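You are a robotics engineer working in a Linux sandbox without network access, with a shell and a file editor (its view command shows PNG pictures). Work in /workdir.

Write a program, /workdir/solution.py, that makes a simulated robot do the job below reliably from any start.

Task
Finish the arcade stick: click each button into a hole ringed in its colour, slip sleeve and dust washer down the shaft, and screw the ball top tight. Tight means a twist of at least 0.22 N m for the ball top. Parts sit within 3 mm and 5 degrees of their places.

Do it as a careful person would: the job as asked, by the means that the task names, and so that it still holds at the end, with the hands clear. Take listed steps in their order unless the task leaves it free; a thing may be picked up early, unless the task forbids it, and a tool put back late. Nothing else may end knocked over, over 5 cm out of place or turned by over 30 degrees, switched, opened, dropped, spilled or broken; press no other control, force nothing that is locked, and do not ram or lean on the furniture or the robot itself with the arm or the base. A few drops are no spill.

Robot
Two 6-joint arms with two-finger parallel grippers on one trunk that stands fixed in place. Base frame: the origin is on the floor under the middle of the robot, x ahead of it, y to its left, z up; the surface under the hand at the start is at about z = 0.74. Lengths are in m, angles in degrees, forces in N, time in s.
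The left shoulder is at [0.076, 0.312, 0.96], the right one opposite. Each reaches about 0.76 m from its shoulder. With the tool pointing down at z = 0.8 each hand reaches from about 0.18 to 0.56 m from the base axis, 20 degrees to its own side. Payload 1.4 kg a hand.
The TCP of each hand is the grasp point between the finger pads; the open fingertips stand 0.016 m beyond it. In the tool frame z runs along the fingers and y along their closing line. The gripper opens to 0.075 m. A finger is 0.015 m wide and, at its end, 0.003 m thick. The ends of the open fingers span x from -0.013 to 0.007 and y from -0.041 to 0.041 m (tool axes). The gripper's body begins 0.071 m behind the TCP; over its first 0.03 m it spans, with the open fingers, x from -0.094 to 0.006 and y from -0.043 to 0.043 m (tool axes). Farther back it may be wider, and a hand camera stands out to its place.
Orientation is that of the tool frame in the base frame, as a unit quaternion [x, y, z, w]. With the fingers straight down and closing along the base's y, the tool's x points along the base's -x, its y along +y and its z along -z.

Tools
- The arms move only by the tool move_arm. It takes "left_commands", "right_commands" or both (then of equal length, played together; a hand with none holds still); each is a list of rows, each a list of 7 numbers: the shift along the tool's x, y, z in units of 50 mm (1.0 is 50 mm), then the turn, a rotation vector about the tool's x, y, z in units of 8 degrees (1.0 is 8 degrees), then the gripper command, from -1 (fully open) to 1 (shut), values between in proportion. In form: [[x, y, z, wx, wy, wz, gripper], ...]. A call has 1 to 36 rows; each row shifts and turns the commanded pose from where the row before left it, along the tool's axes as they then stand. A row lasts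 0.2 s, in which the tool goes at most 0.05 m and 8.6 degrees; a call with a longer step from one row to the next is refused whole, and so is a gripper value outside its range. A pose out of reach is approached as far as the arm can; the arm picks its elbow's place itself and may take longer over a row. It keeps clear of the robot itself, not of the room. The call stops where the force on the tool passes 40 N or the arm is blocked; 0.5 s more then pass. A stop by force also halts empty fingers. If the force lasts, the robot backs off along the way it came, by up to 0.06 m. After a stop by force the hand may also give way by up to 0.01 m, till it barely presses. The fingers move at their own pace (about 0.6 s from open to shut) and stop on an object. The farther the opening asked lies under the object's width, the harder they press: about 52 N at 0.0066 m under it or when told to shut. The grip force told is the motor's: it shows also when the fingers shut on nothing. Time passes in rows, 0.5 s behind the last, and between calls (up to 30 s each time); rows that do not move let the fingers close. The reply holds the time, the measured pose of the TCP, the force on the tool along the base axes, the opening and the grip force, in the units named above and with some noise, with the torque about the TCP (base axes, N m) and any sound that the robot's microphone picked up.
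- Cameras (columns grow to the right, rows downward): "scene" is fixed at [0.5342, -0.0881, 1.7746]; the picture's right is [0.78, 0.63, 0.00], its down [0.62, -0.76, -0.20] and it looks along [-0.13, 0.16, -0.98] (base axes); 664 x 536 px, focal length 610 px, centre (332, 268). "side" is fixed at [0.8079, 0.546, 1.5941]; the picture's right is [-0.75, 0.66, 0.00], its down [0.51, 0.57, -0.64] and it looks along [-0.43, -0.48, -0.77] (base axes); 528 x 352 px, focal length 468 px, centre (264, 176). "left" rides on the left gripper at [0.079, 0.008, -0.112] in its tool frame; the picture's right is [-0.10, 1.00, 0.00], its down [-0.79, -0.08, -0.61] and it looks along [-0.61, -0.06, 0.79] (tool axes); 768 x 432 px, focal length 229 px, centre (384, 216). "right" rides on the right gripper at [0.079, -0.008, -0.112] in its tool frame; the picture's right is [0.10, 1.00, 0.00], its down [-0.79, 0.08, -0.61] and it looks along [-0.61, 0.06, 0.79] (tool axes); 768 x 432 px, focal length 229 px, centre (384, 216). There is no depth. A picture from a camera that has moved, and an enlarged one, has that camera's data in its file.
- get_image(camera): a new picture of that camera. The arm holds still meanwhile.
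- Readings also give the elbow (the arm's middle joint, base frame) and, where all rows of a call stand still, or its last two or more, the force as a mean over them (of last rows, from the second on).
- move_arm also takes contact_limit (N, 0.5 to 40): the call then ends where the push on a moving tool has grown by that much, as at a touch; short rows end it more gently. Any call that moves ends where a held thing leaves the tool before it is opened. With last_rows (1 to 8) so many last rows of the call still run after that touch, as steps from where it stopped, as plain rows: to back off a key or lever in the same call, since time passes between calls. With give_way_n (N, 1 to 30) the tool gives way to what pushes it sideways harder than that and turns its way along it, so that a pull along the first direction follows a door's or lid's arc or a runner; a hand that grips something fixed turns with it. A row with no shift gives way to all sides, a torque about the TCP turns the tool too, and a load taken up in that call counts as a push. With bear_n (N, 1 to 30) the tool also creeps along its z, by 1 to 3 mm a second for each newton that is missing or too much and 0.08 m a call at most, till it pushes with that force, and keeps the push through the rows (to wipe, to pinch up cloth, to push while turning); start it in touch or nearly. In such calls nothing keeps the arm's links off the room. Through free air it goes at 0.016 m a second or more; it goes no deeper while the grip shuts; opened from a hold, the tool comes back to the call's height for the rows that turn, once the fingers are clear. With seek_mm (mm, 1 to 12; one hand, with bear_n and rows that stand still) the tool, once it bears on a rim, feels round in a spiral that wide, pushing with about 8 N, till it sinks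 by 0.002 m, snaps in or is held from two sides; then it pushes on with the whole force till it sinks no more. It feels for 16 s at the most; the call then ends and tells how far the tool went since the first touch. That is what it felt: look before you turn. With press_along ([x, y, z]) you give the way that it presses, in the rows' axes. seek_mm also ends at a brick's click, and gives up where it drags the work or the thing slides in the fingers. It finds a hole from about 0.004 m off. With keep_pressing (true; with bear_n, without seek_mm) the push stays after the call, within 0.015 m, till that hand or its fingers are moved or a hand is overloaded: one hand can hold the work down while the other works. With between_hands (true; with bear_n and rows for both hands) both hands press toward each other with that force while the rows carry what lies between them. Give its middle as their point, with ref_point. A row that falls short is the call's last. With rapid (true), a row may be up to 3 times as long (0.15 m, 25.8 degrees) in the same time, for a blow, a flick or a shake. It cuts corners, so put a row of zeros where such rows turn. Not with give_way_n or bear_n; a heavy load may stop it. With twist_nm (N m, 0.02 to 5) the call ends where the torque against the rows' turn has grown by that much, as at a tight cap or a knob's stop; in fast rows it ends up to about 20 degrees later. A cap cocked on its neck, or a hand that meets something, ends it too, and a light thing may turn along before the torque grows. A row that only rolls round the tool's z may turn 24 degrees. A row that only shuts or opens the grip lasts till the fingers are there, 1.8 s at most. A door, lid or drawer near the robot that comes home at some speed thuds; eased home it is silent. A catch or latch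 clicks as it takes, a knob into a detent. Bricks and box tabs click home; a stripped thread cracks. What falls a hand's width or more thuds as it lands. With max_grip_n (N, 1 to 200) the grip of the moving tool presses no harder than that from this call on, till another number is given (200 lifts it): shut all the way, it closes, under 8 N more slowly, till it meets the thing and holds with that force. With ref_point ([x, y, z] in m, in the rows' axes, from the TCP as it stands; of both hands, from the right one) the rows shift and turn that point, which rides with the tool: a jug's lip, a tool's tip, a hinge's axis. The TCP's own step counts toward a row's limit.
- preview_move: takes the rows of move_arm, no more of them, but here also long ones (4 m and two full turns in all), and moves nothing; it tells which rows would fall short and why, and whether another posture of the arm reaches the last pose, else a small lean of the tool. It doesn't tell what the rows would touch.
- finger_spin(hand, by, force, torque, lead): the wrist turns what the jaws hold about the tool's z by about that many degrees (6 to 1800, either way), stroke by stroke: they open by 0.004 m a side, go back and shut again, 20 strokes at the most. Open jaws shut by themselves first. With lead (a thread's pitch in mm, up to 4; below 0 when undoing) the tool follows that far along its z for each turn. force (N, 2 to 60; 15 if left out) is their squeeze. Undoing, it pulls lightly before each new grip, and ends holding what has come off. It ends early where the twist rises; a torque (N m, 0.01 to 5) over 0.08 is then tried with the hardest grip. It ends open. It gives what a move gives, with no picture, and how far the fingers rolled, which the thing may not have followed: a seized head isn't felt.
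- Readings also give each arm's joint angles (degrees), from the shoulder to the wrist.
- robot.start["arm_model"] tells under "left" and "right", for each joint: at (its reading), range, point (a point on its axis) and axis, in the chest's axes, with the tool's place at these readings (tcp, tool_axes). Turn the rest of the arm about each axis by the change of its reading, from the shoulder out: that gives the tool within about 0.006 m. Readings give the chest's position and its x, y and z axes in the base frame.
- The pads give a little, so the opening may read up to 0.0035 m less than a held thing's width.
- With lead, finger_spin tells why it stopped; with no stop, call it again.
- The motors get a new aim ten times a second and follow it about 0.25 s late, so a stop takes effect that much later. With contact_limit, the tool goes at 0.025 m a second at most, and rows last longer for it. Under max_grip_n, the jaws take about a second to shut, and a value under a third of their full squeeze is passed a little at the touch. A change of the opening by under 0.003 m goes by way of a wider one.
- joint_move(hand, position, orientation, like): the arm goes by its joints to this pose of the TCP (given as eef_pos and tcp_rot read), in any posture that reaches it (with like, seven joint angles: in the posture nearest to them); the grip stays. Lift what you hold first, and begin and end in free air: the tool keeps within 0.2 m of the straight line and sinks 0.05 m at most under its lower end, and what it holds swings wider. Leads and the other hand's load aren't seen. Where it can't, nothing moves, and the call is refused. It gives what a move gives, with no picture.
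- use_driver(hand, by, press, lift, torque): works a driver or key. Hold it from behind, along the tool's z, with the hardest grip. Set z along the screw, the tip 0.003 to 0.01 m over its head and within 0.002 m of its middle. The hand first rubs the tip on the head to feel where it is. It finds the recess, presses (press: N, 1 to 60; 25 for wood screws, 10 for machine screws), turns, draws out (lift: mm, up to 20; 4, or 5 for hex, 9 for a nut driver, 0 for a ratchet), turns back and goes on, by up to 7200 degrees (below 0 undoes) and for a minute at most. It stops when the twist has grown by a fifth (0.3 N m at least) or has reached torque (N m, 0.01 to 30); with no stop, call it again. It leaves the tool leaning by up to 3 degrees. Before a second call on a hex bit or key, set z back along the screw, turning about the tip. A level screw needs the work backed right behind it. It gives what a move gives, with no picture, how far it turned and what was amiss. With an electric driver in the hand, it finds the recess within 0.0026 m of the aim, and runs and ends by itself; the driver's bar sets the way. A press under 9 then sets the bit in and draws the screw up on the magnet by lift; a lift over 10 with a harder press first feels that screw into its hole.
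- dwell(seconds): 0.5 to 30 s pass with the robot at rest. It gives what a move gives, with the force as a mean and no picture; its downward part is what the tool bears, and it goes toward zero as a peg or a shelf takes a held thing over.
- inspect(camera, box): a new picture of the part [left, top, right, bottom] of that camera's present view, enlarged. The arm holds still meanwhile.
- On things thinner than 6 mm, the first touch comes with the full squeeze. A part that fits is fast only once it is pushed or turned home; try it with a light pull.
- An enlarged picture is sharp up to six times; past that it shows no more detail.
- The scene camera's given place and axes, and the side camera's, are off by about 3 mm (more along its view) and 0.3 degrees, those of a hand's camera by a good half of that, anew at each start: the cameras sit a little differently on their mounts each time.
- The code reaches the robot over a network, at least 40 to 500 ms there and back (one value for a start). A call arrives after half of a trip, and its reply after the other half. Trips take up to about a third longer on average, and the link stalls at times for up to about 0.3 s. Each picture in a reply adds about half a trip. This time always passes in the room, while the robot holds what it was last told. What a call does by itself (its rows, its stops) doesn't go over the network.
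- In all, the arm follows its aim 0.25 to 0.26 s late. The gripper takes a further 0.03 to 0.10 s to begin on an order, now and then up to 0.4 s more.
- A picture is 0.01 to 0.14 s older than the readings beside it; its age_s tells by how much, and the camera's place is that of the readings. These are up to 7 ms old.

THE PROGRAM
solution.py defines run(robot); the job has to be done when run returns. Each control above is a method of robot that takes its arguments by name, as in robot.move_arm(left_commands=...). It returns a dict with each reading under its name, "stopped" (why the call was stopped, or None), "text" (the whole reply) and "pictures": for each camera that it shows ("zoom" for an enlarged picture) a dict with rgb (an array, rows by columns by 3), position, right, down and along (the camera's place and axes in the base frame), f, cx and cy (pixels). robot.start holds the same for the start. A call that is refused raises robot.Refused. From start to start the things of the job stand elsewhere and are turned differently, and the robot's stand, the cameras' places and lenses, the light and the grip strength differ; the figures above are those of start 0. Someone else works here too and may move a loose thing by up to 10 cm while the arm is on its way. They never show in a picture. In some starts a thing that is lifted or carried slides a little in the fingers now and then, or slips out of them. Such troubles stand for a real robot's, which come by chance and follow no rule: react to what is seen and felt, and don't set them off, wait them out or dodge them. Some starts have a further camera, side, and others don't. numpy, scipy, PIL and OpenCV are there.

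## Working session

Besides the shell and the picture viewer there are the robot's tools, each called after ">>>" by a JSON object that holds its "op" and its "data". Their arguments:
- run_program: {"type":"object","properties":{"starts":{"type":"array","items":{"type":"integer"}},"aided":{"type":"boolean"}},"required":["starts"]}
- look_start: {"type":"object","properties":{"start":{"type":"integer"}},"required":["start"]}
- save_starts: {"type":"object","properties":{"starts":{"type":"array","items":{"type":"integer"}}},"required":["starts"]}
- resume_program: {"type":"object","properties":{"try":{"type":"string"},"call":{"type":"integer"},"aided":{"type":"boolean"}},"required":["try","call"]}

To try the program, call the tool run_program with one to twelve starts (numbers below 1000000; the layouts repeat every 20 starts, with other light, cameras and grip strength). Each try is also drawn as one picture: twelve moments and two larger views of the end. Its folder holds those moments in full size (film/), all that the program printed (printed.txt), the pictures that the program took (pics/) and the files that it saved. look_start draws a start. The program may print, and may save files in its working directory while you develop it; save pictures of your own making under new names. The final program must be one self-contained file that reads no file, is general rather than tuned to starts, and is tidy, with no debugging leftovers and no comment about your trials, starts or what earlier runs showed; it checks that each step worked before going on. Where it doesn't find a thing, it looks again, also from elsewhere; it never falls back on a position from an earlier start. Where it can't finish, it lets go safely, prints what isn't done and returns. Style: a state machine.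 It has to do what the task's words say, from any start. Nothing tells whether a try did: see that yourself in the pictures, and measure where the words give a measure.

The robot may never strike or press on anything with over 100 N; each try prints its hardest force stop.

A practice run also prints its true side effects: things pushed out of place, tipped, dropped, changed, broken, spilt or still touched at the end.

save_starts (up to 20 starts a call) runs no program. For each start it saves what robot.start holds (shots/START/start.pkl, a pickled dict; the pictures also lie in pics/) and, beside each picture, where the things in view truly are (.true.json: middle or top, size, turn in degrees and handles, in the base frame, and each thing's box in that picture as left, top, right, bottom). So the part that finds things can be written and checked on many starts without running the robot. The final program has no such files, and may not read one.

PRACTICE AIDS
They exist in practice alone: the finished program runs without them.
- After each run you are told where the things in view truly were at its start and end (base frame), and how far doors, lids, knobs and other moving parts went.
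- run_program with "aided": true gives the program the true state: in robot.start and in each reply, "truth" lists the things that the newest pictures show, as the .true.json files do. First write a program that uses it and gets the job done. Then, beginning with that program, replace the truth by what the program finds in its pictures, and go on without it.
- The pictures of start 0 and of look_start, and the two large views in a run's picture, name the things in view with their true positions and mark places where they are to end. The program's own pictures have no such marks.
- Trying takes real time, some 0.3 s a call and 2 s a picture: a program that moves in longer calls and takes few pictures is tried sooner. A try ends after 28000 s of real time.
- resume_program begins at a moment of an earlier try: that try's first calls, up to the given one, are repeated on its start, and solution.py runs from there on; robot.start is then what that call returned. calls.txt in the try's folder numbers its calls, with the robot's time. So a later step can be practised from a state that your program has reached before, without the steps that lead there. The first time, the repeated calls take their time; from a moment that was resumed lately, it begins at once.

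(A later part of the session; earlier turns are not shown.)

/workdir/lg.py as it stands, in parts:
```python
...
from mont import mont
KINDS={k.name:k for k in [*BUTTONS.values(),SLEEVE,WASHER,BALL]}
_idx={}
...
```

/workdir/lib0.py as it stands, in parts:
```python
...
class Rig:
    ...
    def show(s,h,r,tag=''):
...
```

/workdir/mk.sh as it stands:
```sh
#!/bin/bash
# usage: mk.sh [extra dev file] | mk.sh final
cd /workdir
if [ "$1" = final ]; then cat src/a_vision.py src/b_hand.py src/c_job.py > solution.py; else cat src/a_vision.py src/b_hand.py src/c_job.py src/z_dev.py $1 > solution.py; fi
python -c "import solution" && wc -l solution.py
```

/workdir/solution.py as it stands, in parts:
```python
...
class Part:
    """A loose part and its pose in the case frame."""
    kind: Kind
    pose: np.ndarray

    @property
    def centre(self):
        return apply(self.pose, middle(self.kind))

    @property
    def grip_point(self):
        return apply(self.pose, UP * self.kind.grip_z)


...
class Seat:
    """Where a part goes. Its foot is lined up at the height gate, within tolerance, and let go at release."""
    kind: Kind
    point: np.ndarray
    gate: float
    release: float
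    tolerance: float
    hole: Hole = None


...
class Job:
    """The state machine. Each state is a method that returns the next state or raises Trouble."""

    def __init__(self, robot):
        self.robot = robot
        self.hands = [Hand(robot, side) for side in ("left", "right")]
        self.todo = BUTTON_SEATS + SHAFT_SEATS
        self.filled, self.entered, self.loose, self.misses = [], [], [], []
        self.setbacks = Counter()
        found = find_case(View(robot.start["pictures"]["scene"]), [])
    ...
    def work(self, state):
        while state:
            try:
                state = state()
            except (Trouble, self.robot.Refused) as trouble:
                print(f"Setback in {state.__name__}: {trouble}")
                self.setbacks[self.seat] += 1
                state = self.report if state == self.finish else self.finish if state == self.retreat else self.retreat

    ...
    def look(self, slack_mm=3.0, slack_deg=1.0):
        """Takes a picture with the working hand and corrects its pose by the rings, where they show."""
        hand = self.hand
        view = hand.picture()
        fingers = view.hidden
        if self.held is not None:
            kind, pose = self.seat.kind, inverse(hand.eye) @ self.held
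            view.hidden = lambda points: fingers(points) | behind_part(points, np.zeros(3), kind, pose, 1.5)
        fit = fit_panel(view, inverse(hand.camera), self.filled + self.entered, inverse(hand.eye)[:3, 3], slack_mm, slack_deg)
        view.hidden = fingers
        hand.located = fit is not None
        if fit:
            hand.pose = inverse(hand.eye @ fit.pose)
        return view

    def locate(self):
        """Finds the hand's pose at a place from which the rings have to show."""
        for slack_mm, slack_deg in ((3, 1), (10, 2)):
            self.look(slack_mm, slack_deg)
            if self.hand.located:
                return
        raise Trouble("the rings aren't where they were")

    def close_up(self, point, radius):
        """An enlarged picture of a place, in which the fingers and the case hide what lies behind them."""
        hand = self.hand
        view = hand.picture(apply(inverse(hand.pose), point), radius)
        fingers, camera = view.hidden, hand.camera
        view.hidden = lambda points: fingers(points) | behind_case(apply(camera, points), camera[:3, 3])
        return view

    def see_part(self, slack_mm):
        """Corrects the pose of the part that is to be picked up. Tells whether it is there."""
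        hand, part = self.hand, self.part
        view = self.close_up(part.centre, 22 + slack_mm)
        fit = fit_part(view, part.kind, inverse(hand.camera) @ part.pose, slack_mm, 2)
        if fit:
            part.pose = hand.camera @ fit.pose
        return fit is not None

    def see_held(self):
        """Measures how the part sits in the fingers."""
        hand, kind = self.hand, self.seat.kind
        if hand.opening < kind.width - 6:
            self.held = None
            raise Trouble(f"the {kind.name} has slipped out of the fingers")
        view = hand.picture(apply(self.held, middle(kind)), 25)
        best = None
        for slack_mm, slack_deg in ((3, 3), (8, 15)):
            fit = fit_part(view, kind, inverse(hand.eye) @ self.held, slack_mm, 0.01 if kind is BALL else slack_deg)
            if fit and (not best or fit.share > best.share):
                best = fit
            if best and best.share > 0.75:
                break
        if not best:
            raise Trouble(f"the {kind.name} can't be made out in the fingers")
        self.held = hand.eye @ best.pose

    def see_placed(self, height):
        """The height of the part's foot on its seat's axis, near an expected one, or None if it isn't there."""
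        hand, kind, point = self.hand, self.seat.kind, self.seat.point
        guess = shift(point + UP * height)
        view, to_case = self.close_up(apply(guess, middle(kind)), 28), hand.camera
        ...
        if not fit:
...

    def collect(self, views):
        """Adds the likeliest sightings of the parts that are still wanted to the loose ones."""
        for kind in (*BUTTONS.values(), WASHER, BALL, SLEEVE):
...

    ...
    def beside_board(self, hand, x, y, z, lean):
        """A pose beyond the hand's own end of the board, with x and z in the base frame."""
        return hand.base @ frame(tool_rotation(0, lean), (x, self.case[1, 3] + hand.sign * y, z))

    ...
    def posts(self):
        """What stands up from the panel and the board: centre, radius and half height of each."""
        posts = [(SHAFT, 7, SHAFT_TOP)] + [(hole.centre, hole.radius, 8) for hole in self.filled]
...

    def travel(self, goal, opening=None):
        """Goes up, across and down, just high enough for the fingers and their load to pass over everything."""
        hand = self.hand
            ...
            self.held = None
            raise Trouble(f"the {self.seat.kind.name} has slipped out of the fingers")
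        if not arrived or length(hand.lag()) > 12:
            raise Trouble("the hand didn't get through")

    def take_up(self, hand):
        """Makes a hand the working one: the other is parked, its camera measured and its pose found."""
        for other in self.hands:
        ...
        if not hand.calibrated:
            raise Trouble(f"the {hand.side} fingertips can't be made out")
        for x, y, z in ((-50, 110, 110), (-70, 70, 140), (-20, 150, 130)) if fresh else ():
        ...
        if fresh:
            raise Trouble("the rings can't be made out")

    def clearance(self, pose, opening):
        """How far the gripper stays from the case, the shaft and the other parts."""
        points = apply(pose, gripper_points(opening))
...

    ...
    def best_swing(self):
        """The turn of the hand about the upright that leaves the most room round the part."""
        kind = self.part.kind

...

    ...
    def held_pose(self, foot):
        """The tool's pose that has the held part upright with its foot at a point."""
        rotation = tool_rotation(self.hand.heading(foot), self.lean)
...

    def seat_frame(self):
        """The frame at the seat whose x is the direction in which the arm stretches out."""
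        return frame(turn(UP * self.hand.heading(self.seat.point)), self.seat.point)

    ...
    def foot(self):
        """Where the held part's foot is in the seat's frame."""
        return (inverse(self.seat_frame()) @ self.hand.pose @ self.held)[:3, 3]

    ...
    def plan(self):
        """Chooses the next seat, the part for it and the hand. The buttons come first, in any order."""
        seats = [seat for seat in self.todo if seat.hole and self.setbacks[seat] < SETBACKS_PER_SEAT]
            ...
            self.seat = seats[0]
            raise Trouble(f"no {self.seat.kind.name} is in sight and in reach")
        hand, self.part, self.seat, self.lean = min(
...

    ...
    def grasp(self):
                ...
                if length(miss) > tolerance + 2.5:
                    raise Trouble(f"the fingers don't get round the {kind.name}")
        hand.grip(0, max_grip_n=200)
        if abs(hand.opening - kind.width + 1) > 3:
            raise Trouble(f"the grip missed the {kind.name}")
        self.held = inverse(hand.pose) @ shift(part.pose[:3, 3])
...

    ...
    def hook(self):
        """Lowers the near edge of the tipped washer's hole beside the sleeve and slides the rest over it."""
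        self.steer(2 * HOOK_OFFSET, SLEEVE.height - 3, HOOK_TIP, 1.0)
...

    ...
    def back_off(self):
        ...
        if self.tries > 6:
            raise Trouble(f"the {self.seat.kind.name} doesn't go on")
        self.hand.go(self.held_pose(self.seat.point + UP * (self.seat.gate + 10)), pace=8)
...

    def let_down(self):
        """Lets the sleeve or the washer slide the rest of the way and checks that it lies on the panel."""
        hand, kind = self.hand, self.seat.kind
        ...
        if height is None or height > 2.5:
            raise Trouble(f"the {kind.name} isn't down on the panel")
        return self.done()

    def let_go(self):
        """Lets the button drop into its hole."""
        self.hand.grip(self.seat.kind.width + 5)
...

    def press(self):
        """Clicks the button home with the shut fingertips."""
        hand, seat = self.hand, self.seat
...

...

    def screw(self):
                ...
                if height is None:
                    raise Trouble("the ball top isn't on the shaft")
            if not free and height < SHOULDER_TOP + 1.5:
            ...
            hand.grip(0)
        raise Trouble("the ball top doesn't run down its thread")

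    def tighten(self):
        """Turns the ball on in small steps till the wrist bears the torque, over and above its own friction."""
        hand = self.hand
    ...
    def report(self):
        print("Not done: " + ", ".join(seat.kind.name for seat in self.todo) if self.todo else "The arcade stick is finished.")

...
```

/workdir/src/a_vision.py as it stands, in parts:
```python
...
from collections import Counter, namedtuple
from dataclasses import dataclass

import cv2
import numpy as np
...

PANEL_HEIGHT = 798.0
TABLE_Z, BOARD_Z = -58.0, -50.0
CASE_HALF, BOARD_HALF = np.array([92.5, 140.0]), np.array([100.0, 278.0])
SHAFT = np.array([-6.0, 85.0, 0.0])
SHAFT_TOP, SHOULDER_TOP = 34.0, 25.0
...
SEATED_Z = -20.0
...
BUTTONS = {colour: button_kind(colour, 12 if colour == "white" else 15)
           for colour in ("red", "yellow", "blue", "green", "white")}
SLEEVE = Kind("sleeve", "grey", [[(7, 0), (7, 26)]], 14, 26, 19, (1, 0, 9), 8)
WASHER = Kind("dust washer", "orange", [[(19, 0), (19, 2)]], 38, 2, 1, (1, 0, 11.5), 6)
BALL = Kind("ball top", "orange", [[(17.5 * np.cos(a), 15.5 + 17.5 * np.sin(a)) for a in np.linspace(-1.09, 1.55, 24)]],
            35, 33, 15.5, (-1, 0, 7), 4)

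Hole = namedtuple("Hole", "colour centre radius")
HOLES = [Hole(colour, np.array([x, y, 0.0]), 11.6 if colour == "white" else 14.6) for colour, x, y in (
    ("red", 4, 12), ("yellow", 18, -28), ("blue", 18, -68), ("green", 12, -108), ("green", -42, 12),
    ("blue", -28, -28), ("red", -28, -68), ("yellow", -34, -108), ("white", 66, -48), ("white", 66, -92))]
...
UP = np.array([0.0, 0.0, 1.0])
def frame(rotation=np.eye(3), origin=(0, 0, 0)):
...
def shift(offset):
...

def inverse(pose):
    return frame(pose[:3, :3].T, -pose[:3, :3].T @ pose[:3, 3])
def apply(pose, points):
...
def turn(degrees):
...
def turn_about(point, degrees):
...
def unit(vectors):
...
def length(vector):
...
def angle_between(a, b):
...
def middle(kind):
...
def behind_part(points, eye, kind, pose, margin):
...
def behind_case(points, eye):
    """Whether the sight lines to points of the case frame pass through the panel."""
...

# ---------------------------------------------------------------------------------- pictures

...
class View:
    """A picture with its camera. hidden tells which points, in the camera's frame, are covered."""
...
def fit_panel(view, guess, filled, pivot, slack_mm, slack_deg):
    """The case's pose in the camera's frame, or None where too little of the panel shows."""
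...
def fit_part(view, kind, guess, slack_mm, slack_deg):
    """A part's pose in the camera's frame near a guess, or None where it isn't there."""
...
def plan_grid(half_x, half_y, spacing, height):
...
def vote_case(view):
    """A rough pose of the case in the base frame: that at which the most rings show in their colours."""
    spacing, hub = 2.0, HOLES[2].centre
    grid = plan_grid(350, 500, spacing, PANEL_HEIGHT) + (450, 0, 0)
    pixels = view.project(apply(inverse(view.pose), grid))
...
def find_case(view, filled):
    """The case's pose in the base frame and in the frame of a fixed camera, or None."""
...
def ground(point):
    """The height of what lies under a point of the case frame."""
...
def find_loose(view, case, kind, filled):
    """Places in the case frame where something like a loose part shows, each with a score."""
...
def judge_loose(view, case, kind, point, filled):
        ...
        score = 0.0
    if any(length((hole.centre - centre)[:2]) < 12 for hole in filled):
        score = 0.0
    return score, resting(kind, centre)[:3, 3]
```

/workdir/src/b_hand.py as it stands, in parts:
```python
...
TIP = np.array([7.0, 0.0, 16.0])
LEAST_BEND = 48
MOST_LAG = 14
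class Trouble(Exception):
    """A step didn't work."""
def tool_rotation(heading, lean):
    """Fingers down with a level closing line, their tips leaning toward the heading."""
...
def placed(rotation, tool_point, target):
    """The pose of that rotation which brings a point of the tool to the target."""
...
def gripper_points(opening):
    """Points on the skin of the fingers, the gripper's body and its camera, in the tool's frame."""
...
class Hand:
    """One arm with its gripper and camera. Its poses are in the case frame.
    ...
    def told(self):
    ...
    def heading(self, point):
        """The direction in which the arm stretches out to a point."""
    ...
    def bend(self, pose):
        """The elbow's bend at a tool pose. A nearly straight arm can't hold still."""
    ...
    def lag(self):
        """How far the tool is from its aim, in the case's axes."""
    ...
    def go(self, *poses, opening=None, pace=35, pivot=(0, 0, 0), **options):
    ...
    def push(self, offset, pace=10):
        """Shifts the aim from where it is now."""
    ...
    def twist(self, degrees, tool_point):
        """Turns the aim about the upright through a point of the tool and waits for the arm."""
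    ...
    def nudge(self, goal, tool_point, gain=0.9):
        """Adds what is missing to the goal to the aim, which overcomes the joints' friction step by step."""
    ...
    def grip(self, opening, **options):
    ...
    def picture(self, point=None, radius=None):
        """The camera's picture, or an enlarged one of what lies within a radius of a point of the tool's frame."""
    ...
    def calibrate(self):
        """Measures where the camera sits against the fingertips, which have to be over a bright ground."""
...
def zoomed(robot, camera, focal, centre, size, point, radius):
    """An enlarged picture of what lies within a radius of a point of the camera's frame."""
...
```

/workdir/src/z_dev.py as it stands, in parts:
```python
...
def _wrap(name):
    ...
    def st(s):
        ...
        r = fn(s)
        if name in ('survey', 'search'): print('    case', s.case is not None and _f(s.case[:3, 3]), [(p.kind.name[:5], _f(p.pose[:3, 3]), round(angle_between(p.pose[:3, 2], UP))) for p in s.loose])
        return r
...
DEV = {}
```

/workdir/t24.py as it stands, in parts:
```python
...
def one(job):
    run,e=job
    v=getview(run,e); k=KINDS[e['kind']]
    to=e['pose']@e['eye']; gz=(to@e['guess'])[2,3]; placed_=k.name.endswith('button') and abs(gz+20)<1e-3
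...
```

```bash
cd /workdir && cat > src/c_job.py <<'EOF'


# ---------------------------------------------------------------------------------- the job

@dataclass(eq=False)
class Part:
    """A loose part and its pose in the case frame."""
    kind: Kind
    pose: np.ndarray

    @property
    def centre(self):
        return apply(self.pose, middle(self.kind))

    @property
    def grip_point(self):
        return apply(self.pose, UP * self.kind.grip_z)


@dataclass(eq=False)
class Seat:
    """Where a part goes. Its foot is lined up at the height gate, within tolerance, and let go at release."""
    kind: Kind
    point: np.ndarray
    gate: float
    release: float
    tolerance: float
    hole: Hole = None


BUTTON_SEATS = [Seat(BUTTONS[hole.colour], hole.centre, 3, -11, 1.1, hole) for hole in HOLES]
SHAFT_SEATS = [Seat(SLEEVE, SHAFT, SHAFT_TOP + 2.5, 13, 0.8),
               Seat(WASHER, SHAFT, SLEEVE.height + 3.5, 8, 0.9),
               Seat(BALL, SHAFT, SHAFT_TOP + 2.5, SHAFT_TOP - 4, 0.7)]
HOOK_OFFSET, HOOK_TIP = -2.6, 14
TIGHTENING_TORQUE = 0.36
SETBACKS_PER_SEAT, SETBACKS_IN_ALL = 7, 30


def box_distance(points, centre, half):
    out = np.abs(points - centre) - half
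    return np.linalg.norm(np.maximum(out, 0), axis=1) + np.minimum(out.max(1), 0)


def post_distance(points, centre, radius, half_height):
    flat = np.column_stack([np.linalg.norm((points - centre)[:, :2], axis=1), points[:, 2] - centre[2]])
    return box_distance(flat, 0, np.array([radius, half_height]))


class Job:
    """The state machine. Each state is a method that returns the next state or raises Trouble."""

    def __init__(self, robot):
        self.robot = robot
        self.hands = [Hand(robot, side) for side in ("left", "right")]
        self.todo = BUTTON_SEATS + SHAFT_SEATS
        self.begun = {}  # seats to which a part has been carried, with the hand and its lean
        self.loose, self.misses, self.searched = [], [], False
        self.setbacks, self.tries = Counter(), 0
        self.hand = self.part = self.seat = None
        self.held = None  # the held part's pose in the tool's frame
        self.lean = self.swing = 0.0
        self.ball_height, self.free_torques = 0.0, []
        found = find_case(View(robot.start["pictures"]["scene"]), [])
        self.set_case(found[0] if found else shift(STRAIGHT_AHEAD))

    def work(self, state):
        while state:
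            try:
                state = state()
            except (Trouble, self.robot.Refused) as trouble:
                print(f"Setback in {state.__name__}: {trouble}")
                self.setbacks[self.seat] += 1
                state = self.after_setback(state)

    def after_setback(self, state):
        last_resorts = {self.put_back: self.retreat, self.retreat: self.finish, self.finish: self.report}
        return last_resorts.get(state, self.retreat if self.held is None else self.put_back)

    def set_case(self, case):
        self.case = case
        for hand in self.hands:
            hand.base = inverse(case)
            hand.pose = hand.told

    @property
    def filled(self):
        """The holes in which a button sits or may sit."""
        return [seat.hole for seat in BUTTON_SEATS if seat not in self.todo or (seat in self.begun and self.held is None)]

    # ------------------------------------------------------------------ seeing

    def look(self, slack_mm, slack_deg, afresh=False):
        """Takes a picture with the working hand and corrects its pose by the rings, where they show."""
        hand = self.hand
        view = hand.picture()
        fingers = view.hidden
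        if self.held is not None:
            kind, pose = self.seat.kind, inverse(hand.eye) @ self.held
            view.hidden = lambda points: fingers(points) | behind_part(points, np.zeros(3), kind, pose, 1.5)
        guess = inverse(view.pose) @ vote_case(view) if afresh else inverse(hand.camera)
        fit = fit_panel(view, guess, self.filled, inverse(hand.eye)[:3, 3], slack_mm, slack_deg)
        view.hidden = fingers
        hand.located = fit is not None
        if fit and afresh:
            self.set_case(view.pose @ guess)
        if fit:
            hand.pose = inverse(hand.eye @ fit.pose)
        return view

    def locate(self, slack_mm=3, slack_deg=1):
        """Finds the hand's pose at a place from which the rings have to show."""
        for search in ((slack_mm, slack_deg), (10, 3), (8, 3, True)):
            self.look(*search)
            if self.hand.located:
                return
        raise Trouble("the rings can't be made out")

    def close_up(self, point, radius):
        """An enlarged picture of a place, in which the fingers and the case hide what lies behind them."""
        hand = self.hand
        view = hand.picture(apply(inverse(hand.pose), point), radius)
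        fingers, camera = view.hidden, hand.camera
        view.hidden = lambda points: fingers(points) | behind_case(apply(camera, points), camera[:3, 3])
        return view

    def see_part(self, slack_mm):
        """Corrects the pose of the part that is to be picked up."""
        hand, part = self.hand, self.part
        view = self.close_up(part.centre, 22 + slack_mm)
        fit = fit_part(view, part.kind, inverse(hand.camera) @ part.pose, slack_mm, 2)
        if not fit:
            self.misses.append(part.pose[:3, 3])
            raise Trouble(f"the {part.kind.name} isn't where it was seen")
        part.pose = hand.camera @ fit.pose

    def feel_held(self):
        if self.held is not None and self.hand.opening < self.seat.kind.width - 6:
            self.held = None
            raise Trouble(f"the {self.seat.kind.name} has slipped out of the fingers")

    def see_held(self):
        """Measures how the part sits in the fingers."""
        hand, kind = self.hand, self.seat.kind
        self.feel_held()
        view = hand.picture(apply(self.held, middle(kind)), 25)
        best = None
        for slack_mm, slack_deg in ((3, 3), (8, 15)):
            fit = fit_part(view, kind, inverse(hand.eye) @ self.held, slack_mm, 0.01 if kind is BALL else slack_deg)
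            if fit and (not best or fit.share > best.share):
                best = fit
            if best and best.share > 0.75:
                break
        if not best:
            raise Trouble(f"the {kind.name} can't be made out in the fingers")
        self.held = hand.eye @ best.pose

    def see_placed(self, height):
        """The height of the part's foot on its seat's axis, near an expected one, or None if it isn't there."""
        kind, point = self.seat.kind, self.seat.point
        guess = shift(point + UP * height)
        view, camera = self.close_up(apply(guess, middle(kind)), 28), self.hand.camera
        fit = fit_part(view, kind, inverse(camera) @ guess, 4, 0.01 if kind is BALL else 2)
        if not fit:
            return None
        rise = UP * kind.grip_z if self.seat.hole else middle(kind)
        eye, sight = camera[:3, 3], apply(camera @ fit.pose, rise) - camera[:3, 3]
        nearest = eye + sight * ((point - eye)[:2] @ sight[:2]) / (sight[:2] @ sight[:2]) - point
        return nearest[2] - rise[2] if length(nearest[:2]) < 2.5 else None

    def wanted(self, kind):
        """How many more loose parts of a kind there have to be."""
        return (sum(seat.kind is kind and seat not in self.begun for seat in self.todo)
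                - sum(part.kind is kind for part in self.loose))

    def collect(self, views):
        """Adds the likeliest sightings of the parts that are still wanted to the loose ones."""
        def doubt(point):
            return 0.2 * ((ground(point) == 0) + sum(length(point - miss) < 15 for miss in self.misses))
        for kind in filter(self.wanted, KINDS):
            sightings = [(score - doubt(point), point)
                         for view, case in views for score, point in find_loose(view, case, kind, self.filled)]
            for score, point in sorted(sightings, key=lambda sighting: -sighting[0]):
                part = Part(kind, shift(point))
                apart = all(length(part.centre - other.centre) > 0.6 * other.kind.width for other in self.loose)
                if score > 0.25 and apart and self.wanted(kind):
                    self.loose.append(part)

    # ------------------------------------------------------------------ moving

    def beside_board(self, hand, x, y, z, heading):
        """A pose beyond the hand's own end of the board, with x and z in the base frame."""
        return hand.base @ frame(tool_rotation(hand.sign * heading, 5), (x, self.case[1, 3] + hand.sign * y, z))

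    def park(self, hand):
        if not hand.parked:
            goal = self.beside_board(hand, 255, 390, 960, 0)
            hand.parked = hand.go(raised(hand.pose, goal[2, 3] - 55), goal)

    def posts(self):
        """What stands up from the panel and the board: centre, radius and half height of each."""
        ball_on = SHAFT_SEATS[-1] in self.begun and self.held is None
        posts = [(SHAFT, 7, SHAFT_TOP + 30 * ball_on)] + [(hole.centre, hole.radius, 8) for hole in self.filled]
        return posts + [(part.centre, part.kind.width / 2, part.kind.height / 2 + 2)
                        for part in self.loose if part is not self.part]

    def travel(self, goal, opening=None):
        """Goes up, across and down, just high enough for the fingers and their load to pass over everything."""
        hand = self.hand
        way = np.linspace(hand.pose[:3, 3], goal[:3, 3], 25)
        tops = [centre[2] + half for centre, radius, half in self.posts()
                if np.linalg.norm((way - centre)[:, :2], axis=1).min() < radius + 45]
        height = max(tops + [4]) + 11 + (18 if self.held is None else length(self.held[:3, 3]) + 3)
        arrived = hand.go(raised(hand.pose, height), raised(goal, height), goal,
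                          opening=opening, pace=35 if self.held is None else 25)
        self.feel_held()
        if not arrived or length(hand.lag()) > MOST_LAG:
            raise Trouble("the hand didn't get through")

    def take_up(self, hand):
        """Makes a hand the working one: the other is parked, its camera measured and its pose found."""
        for other in self.hands:
            if other is not hand:
                self.park(other)
        fresh = hand.parked or hand is not self.hand
        self.hand = hand
        for place in ((245, 400, 850, 20), (215, 385, 835, 35), (270, 420, 885, 10)):
            if not hand.calibrated:
                hand.go(self.beside_board(hand, *place))
                hand.calibrate()
        if not hand.calibrated:
            raise Trouble(f"the {hand.side} fingertips can't be made out")
        if fresh:
            x, y, z = ((-50, 110, 110), (-70, 70, 140), (-20, 150, 130))[sum(self.setbacks.values()) % 3]
            point = np.array([x, y * hand.sign - 40, z], float)
            self.travel(frame(tool_rotation(hand.heading(point), 20), point))
            self.locate(8, 3)

    def clearance(self, pose, opening):
        """How far the gripper stays from the case, the shaft and the other parts."""
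        points = apply(pose, gripper_points(opening))
        distances = [box_distance(points, UP * -30, np.append(CASE_HALF, 30))]
        return min(distance.min() for distance in distances + [post_distance(points, *post) for post in self.posts()])

    def grasp_pose(self, swing):
        rotation = tool_rotation(self.hand.heading(self.part.centre) + swing, self.lean)
        return placed(rotation, self.part.kind.pad, self.part.grip_point)

    def best_swing(self):
        """The turn of the hand about the upright that leaves the most room round the part."""
        kind = self.part.kind

        def cost(swing):
            pose = self.grasp_pose(swing)
            room = self.clearance(pose, kind.width + 2 * kind.gap)
            return max(6 - room, 0) + abs(swing) / 40 + max(LEAST_BEND - self.hand.bend(shift(UP * 30) @ pose), 0)
        return min(range(-90, 91, 10), key=cost)

    @staticmethod
    def least_lean(hand, part, seat):
        """The least lean of the fingers with which the arm reaches both the part and its seat, or None."""
        places = [(part.grip_point + UP * 30, 0), (seat.point + UP * (seat.gate + seat.kind.grip_z + 12), 0)]
        if seat.kind is BALL:
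            places += [(seat.point + UP * 45, swing) for swing in (-45, 45)]
        for lean in range(10, 47):
            if all(hand.bend(placed(tool_rotation(hand.heading(point) + swing, lean), seat.kind.pad, point))
                   >= LEAST_BEND - max(lean - 30, 0) for point, swing in places):
                return lean
        return None

    def ways(self, seats):
        """Pairs seats with loose parts so that the arms stretch least: hand, part, seat and lean of each pair."""
        efforts, ways = np.full((len(seats), len(self.loose)), 1e6), {}
        for (row, seat), (column, part), hand in product(enumerate(seats), enumerate(self.loose), self.hands):
            lean = self.least_lean(hand, part, seat) if part.kind is seat.kind else None
            if lean is not None:
                effort = lean ** 2 + 150 * (part.centre[1] * hand.sign < 0) + length(part.centre - seat.point) ** 2 / 1000
                if effort < efforts[row, column]:
                    efforts[row, column], ways[row, column] = effort, (hand, part, seat, lean)
        return [ways[pair] for pair in zip(*linear_sum_assignment(efforts)) if pair in ways]

    def over_seat(self, tool_point, height, swing=0):
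        """The tool's pose that has a point of it at a height over the seat, turned about the upright."""
        rotation = tool_rotation(self.hand.heading(self.seat.point) + swing, self.lean)
        return placed(rotation, tool_point, self.seat.point + UP * height)

    def held_pose(self, foot):
        """The tool's pose that has the held part upright with its foot at a point."""
        rotation = tool_rotation(self.hand.heading(foot), self.lean)
        axis = rotation @ self.held[:3, 2]
        rotation = turn(unit(np.cross(axis, UP)) * angle_between(axis, UP)) @ rotation
        return placed(rotation, self.held[:3, 3], foot)

    def seat_frame(self):
        """The frame at the seat whose x is the direction in which the arm stretches out."""
        return frame(turn(UP * self.hand.heading(self.seat.point)), self.seat.point)

    def steer(self, outward, height, tip=0, gain=0.9):
        """Moves the held part's foot toward a place of the seat's frame, with its near side tipped down."""
        seat = self.seat_frame()
        foot = apply(seat, (outward, 0, height))
        self.hand.nudge(turn_about(foot, -tip * seat[:3, 1]) @ self.held_pose(foot), self.held[:3, 3], gain)
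        self.feel_held()

    def foot(self):
        """Where the held part's foot is in the seat's frame."""
        return (inverse(self.seat_frame()) @ self.hand.pose @ self.held)[:3, 3]

    def comes_loose(self):
        """Pulls lightly at the held part and tells whether it rises."""
        hand = self.hand
        height = hand.pose[2, 3]
        hand.push(UP * (13 + hand.lag()[2]), pace=5)
        return hand.pose[2, 3] > height + 4

    def stroke_reach(self):
        """How far the hand can swing either way round the ball."""
        return max(swing for swing in range(30, 91, 5) if swing == 30 or all(
            self.hand.bend(self.over_seat(BALL.pad, SHAFT_TOP + 12, side * swing)) >= LEAST_BEND - 3 for side in (-1, 1)))

    def stroke(self, height, end, **options):
        """Swings the hand round the shaft to an angle, with the pads on a ball whose foot is at a height."""
        closing = (inverse(self.seat_frame()) @ self.hand.pose)[:3, 1]
        start = np.degrees(np.arctan2(-closing[0], closing[1]))
        poses = [self.over_seat(BALL.pad, height + BALL.grip_z, swing)
                 for swing in np.linspace(start, end, int(abs(end - start) / 33) + 2)[1:]]
        return self.hand.go(*poses, pace=10, pivot=BALL.pad, **options)

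    def let_go_of_ball(self):
        """Opens the fingers wide and measures how high the ball is on the shaft."""
        self.hand.grip(BALL.width + 28)
        self.held = None
        self.locate()
        height = self.see_placed(self.ball_height)
        if height is None:
            raise Trouble("the ball top isn't on the shaft")
        self.ball_height = height

    def grip_ball(self, swing, force):
        self.stroke(self.ball_height - 2, swing)
        self.hand.grip(0, max_grip_n=force)
        if abs(self.hand.opening - BALL.width + 1) > 3:
            raise Trouble("the grip missed the ball top")

    def done(self):
        self.todo.remove(self.seat)
        del self.begun[self.seat]
        return self.plan

    # ------------------------------------------------------------------ states: finding and fetching

    def survey(self):
        """Finds the case and the loose parts with the fixed cameras, with the hands out of the way."""
        for hand in self.hands:
            self.park(hand)
        self.loose, self.searched = [], False
        for camera in [name for name in ("scene", "side") if name in self.robot.start["pictures"]]:
            view = View(self.robot.get_image(camera=camera)["pictures"][camera])
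            found = find_case(view, self.filled)
            if not found:
                continue
            if not self.loose:
                self.set_case(found[0])
            tiles = [zoomed(self.robot, camera, view.focal, view.centre, view.size, apply(found[1], (0, y, BOARD_Z)), 170)
                     for y in (-225, 0, 225)]
            self.collect([(tile, found[1]) for tile in tiles])
            if not any(map(self.wanted, KINDS)):
                break
        return self.plan

    def search(self):
        """Looks for what the fixed cameras don't show with the hand cameras, over both ends of the board."""
        self.searched = True
        for hand in filter(lambda _: any(map(self.wanted, KINDS)), self.hands):
            self.take_up(hand)
            views = []
            for x, y in ((-70, 120), (-70, 250), (-10, 190)):
                self.travel(frame(tool_rotation(0, 15), (x, y * hand.sign, 100)), opening=75)
                views.append((self.look(8, 3), inverse(hand.camera)))
            self.collect(views)
        return self.plan

    def plan(self):
        """Chooses the next seat, the part for it and the hand. The buttons come first, in any order."""
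        hopeful = [seat for seat in self.todo if self.setbacks[seat] < SETBACKS_PER_SEAT]
        seats = [seat for seat in hopeful if seat.hole] or [seat for seat in self.todo if not seat.hole][:1]
        if not seats or seats[0] not in hopeful or sum(self.setbacks.values()) >= SETBACKS_IN_ALL:
            return self.finish
        self.tries = 0
        self.seat = min(seats, key=lambda seat: seat not in self.begun)
        if self.seat in self.begun:
            hand, self.lean = self.begun[self.seat]
            self.take_up(hand)
            return self.revisit
        ways = self.ways(seats)
        if not ways and not self.searched:
            return self.search
        if not ways:
            raise Trouble(f"no {self.seat.kind.name} is in sight and in reach")
        hand, self.part, self.seat, self.lean = min(
            ways, key=lambda way: (self.setbacks[way[2]], way[0] is not self.hand, way[1].centre[0]))
        self.take_up(hand)
        return self.gauge if self.seat.kind is BALL else self.approach

    def gauge(self):
        """Swings the empty hand over the shaft, to learn the part of its error that turns with the wrist."""
        hand, height, sightings = self.hand, SHAFT_TOP + 10, []
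        self.travel(self.over_seat(BALL.pad, height + BALL.grip_z), opening=BALL.width + 28)
        for side in (1, -1):
            self.stroke(height, side * self.stroke_reach())
            self.locate(5, 1.5)
            sightings.append(np.column_stack([hand.told[:3, :2], hand.offset]))
        change, seen = sightings[0] - sightings[1], hand.pose
        hand.skew[:2] += np.linalg.lstsq(change[:, :2], change[:, 2], rcond=None)[0]
        hand.pose = seen
        self.stroke(height, 0)
        return self.approach

    def approach(self):
        part, kind = self.part, self.part.kind
        self.swing = self.best_swing()
        for room in (110, 30) if ground(part.centre) == TABLE_Z else (30,):
            hover = shift(UP * (kind.height - kind.grip_z + room)) @ self.grasp_pose(self.swing)
            self.travel(hover, kind.width + 2 * kind.gap)
            self.look(6, 2)
            self.see_part(14)
        return self.grasp

    def grasp(self):
        hand, part, kind = self.hand, self.part, self.part.kind
        stages = [(0, 1.3 if kind is WASHER else 2.5)]
        if not self.seat.hole:
            stages.insert(0, (kind.height - kind.grip_z + 9, 6))
        for height, tolerance in stages:
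            for step in range(6):
                hand.nudge(shift(UP * height) @ self.grasp_pose(self.swing), kind.pad, 0.9 if step else 1.0)
                self.see_part(4)
                miss = apply(hand.pose, kind.pad) - part.grip_point - UP * height
                if length(miss[:2]) < 2.4 and abs(miss[2]) < tolerance:
                    break
            else:
                if length(miss) > tolerance + 2.5:
                    raise Trouble(f"the fingers don't get round the {kind.name}")
        hand.grip(0, max_grip_n=200)
        if abs(hand.opening - kind.width + 1) > 3:
            raise Trouble(f"the grip missed the {kind.name}")
        self.held = inverse(hand.pose) @ shift(part.pose[:3, 3])
        self.held[1, 3] -= apply(self.held, UP * kind.grip_z)[1]
        self.loose.remove(part)
        self.begun[self.seat] = hand, self.lean
        return self.carry

    def carry(self):
        self.travel(self.held_pose(self.seat.point + UP * (14 if self.seat.hole else SHAFT_TOP + 12)))
        self.see_held()
        return self.line_up

    # ------------------------------------------------------------------ states: fitting

    def line_up(self):
        seat, checked = self.seat, False
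        outward, tip = (HOOK_OFFSET, HOOK_TIP) if seat.kind is WASHER else (0, 0)

        def there(step):
            miss = self.foot() - (outward, 0, seat.gate)
            return length(miss[:2]) < seat.tolerance + 0.05 * step and abs(miss[2]) < 2.5
        for step in range(20):
            self.locate()
            if not checked and there(step):
                self.see_held()
                checked = True
            if there(step):
                return self.hook if seat.kind is WASHER else self.insert
            foot = self.foot()
            caution = 8 if length(foot[:2] - (outward, 0)) > 3.5 else 0.3 * max(foot[2] - seat.gate - 10, 0)
            self.steer(outward, seat.gate + caution, tip)
        return self.back_off

    def hook(self):
        """Lowers the near edge of the tipped washer's hole beside the sleeve and slides the rest over it."""
        self.steer(2 * HOOK_OFFSET, SLEEVE.height - 3, HOOK_TIP, 1.0)
        for _ in range(7):
            self.locate()
            outward, aside, height = self.foot()
            if height < SLEEVE.height - 3.5:
                return self.insert
            if outward > 2.2:
                break
            self.hand.push(self.seat_frame()[:3, :3] @ (2.2, -aside, -1.2), pace=2)
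        return self.back_off

    def insert(self):
        seat = self.seat
        for step in range(8):
            height = self.foot()[2]
            if height < seat.release + 2.5:
                return self.drop_in if seat.hole else self.start_thread if seat.kind is BALL else self.let_down
            if self.hand.lag()[2] > 7:
                break
            self.steer(0, max(height - (10 if step else 7.5), seat.release), gain=1.0)
            self.locate()
        return self.back_off

    def back_off(self):
        """Lifts a part that has met a rim, to line it up anew."""
        self.tries += 1
        if self.tries > 8:
            raise Trouble(f"the {self.seat.kind.name} doesn't go on")
        self.hand.go(self.held_pose(self.seat.point + UP * (self.seat.gate + 10)), pace=8)
        self.see_held()
        return self.line_up

    def drop_in(self):
        """Lets the button drop into its hole."""
        self.hand.grip(self.seat.kind.width + 5)
        self.held = None
        return self.press

    def press(self):
        """Clicks the button home with the shut fingertips."""
        hand, tip = self.hand, TIP - (1.5, 0, 0)
        hand.go(self.over_seat(tip, 26), pace=12)
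        hand.grip(0)
        self.locate()
        hand.nudge(self.over_seat(tip, 12), tip, 1.0)
        for depth in (20, 10, 10):
            hand.push(-UP * depth, pace=4)
            clicked = "snap" in hand.heard
            if clicked:
                break
        hand.go(self.over_seat(tip, 30), opening=45, pace=15)
        self.locate()
        height = self.see_placed(SEATED_Z)
        if height is None or height > SEATED_Z + (2.5 if clicked else 0.9):
            raise Trouble(f"the {self.seat.kind.name} hasn't clicked in")
        return self.done()

    def let_down(self):
        """Lets the sleeve or the washer slide the rest of the way and checks that it lies on the panel."""
        hand, kind = self.hand, self.seat.kind
        hand.grip(kind.width + 10)
        self.held = None
        hand.push(UP * 30, pace=15)
        self.locate()
        height = self.see_placed(0)
        if height is None or height > 2.5:
            raise Trouble(f"the {kind.name} isn't down on the panel")
        return self.done()

    def start_thread(self):
        """Gives the ball its first turn and tries with a light pull whether the thread has taken."""
        self.ball_height = SHAFT_TOP - 3
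        self.stroke(self.ball_height - 4, -self.stroke_reach(), twist_nm=0.2)
        self.feel_held()
        if self.comes_loose():
            return self.back_off
        self.hand.push(-self.hand.lag()[2] * -UP)
        self.tries = 0
        return self.screw

    def screw(self):
        """One stroke down the thread, with a light grip. The ball is home when the twist rises near the shoulder."""
        reach = self.stroke_reach()
        self.let_go_of_ball()
        home = self.ball_height < SHOULDER_TOP + 1.5
        if home and (self.hand.stopped or self.tries * reach > 10 * 180):
            return self.tighten
        if self.tries * reach > 12 * 180:
            raise Trouble("the ball top doesn't run down its thread")
        self.tries += 1
        self.grip_ball(reach, 15)
        if self.stroke(self.ball_height - 4, -reach, twist_nm=0.2) and not home:
            self.free_torques.append(self.hand.torque[2])
        return self.screw

    def tighten(self):
        """Turns the ball on in small steps till the wrist bears the torque, over and above its own friction."""
        hand, torques = self.hand, [0.0]
        friction = np.clip(np.median(self.free_torques or [0.15]), 0, 0.25)
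        self.grip_ball(30, 200)
        while len(torques) < 20 and np.mean(torques[-2:]) < TIGHTENING_TORQUE:
            hand.twist(-3, BALL.pad)
            torques.append(hand.torque[2] - friction)
        self.let_go_of_ball()
        if np.mean(torques[-2:]) < TIGHTENING_TORQUE or self.ball_height > SHOULDER_TOP + 1.5:
            raise Trouble("the ball top isn't tight")
        return self.done()

    # ------------------------------------------------------------------ states: recovering and ending

    def put_back(self):
        """Sets the held part down where it came from, unless it is fast."""
        hand, place = self.hand, self.part.pose[:3, 3]
        if self.comes_loose():
            self.travel(self.held_pose(place + UP * 12))
            for height in (6, 2, -1):
                self.look(6, 2)
                hand.nudge(self.held_pose(place + UP * height), self.held[:3, 3])
            del self.begun[self.seat]
        return self.retreat

    def retreat(self):
        """Lets go and lifts the hand clear, to look at everything anew."""
        hand, self.held = self.hand, None
        if hand and not hand.parked:
            hand.grip(min(hand.opening + 12, 75))
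            hand.go(raised(hand.pose, 100), pace=20)
        return self.survey

    def revisit(self):
        """Looks at a seat at which a step broke off and goes on from what is found there."""
        seat, kind = self.seat, self.seat.kind
        self.travel(self.over_seat(kind.pad, seat.gate + kind.height + 15), opening=kind.width + 28)
        self.locate(5, 1.5)
        lowest = SEATED_Z if seat.hole else SHOULDER_TOP if kind is BALL else 0
        sightings = (self.see_placed(height) for height in np.arange(lowest, seat.gate - 3, 6))
        height = next((height for height in sightings if height is not None), None)
        if height is None:
            del self.begun[seat]
            return self.retreat
        if seat.hole:
            return self.press
        if kind is BALL:
            self.ball_height = height
            return self.screw
        if height < 2.5:
            return self.done()
        self.part = Part(kind, shift(seat.point + UP * height))
        self.loose.append(self.part)
        return self.approach

    def finish(self):
        for hand in self.hands:
            if not hand.parked:
                hand.grip(min(hand.opening + 12, 75))
                self.park(hand)
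        return self.report

    def report(self):
        print("Not done: " + ", ".join(seat.kind.name for seat in self.todo) if self.todo else "The arcade stick is finished.")


def run(robot):
    job = Job(robot)
    job.work(job.survey)
EOF
python - <<'EOF'
def rep(a,b,n=1):
    global s
    assert s.count(a)==n,(a,s.count(a))
    s=s.replace(a,b)
p='/workdir/src/a_vision.py'; s=open(p).read()
rep('from dataclasses import dataclass\n','from dataclasses import dataclass\nfrom itertools import product\n')
rep('PANEL_HEIGHT = 798.0\n','PANEL_HEIGHT = 798.0\nSTRAIGHT_AHEAD = (450, 0, PANEL_HEIGHT)  # the middle of where the case is looked for, in the base frame\n')
rep('grid = plan_grid(350, 500, spacing, PANEL_HEIGHT) + (450, 0, 0)','grid = plan_grid(350, 500, spacing, 0.0) + STRAIGHT_AHEAD')
rep('''            35, 33, 15.5, (-1, 0, 7), 4)
''','''            35, 33, 15.5, (-1, 0, 7), 4)
KINDS = (*BUTTONS.values(), WASHER, BALL, SLEEVE)
''')
rep('''    if any(length((hole.centre - centre)[:2]) < 12 for hole in filled):
''','''    if any(length((taken - centre)[:2]) < 12 for taken in [SHAFT] + [hole.centre for hole in filled]):
''')
rep('''def inverse(pose):''','''def raised(pose, height):
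    return shift(UP * max(height - pose[2, 3], 0)) @ pose


def inverse(pose):''')
open(p,'w').write(s)
p='/workdir/src/c_job.py'; s=open(p).read()
rep("self.hand.push(-self.hand.lag()[2] * -UP)","self.hand.push(UP * self.hand.lag()[2])")
rep('''        reach = self.stroke_reach()
        self.let_go_of_ball()
        home = self.ball_height < SHOULDER_TOP + 1.5
        if home and (self.hand.stopped or self.tries * reach > 10 * 180):
            return self.tighten
        if self.tries * reach > 12 * 180:
            raise Trouble("the ball top doesn't run down its thread")
        self.tries += 1
        self.grip_ball(reach, 15)
        if self.stroke(self.ball_height - 4, -reach, twist_nm=0.2) and not home:
            self.free_torques.append(self.hand.torque[2])
        return self.screw
''','''        reach = self.stroke_reach()
        self.grip_ball(reach, 15)
        free = self.stroke(self.ball_height - 4, -reach, twist_nm=0.2)
        if free and self.ball_height > SHOULDER_TOP + 1.5:
            self.free_torques.append(self.hand.torque[2])
        self.let_go_of_ball()
        self.tries += 1
        turns = self.tries * reach / 180
        if self.ball_height < SHOULDER_TOP + 1.5 and (not free or turns > 9):
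            return self.tighten
        if turns > 12:
            raise Trouble("the ball top doesn't run down its thread")
        return self.screw
''')
rep('''        self.hand.push(UP * self.hand.lag()[2])
        self.tries = 0
''','''        self.hand.push(UP * self.hand.lag()[2])
        self.let_go_of_ball()
        self.tries = 0
''')
open(p,'w').write(s)
p='/workdir/src/z_dev.py'; s=open(p).read()
rep("if name in ('survey', 'search'):","if name == 'gauge': print('    skew', s.hand.skew)\n        if name in ('survey', 'search'):")
open(p,'w').write(s)
EOF
sed -i 's/^KINDS={k.name/KINDS_={k.name/; s/k=KINDS\[/k=KINDS_[/' lg.py t24.py
cat > src/x5.py <<'EOF'
def _i(job): job.todo = list(SHAFT_SEATS); Job.filled = property(lambda s: [])
DEV['init'] = _i
EOF
./mk.sh src/x5.py
```

```text
1540 solution.py
```

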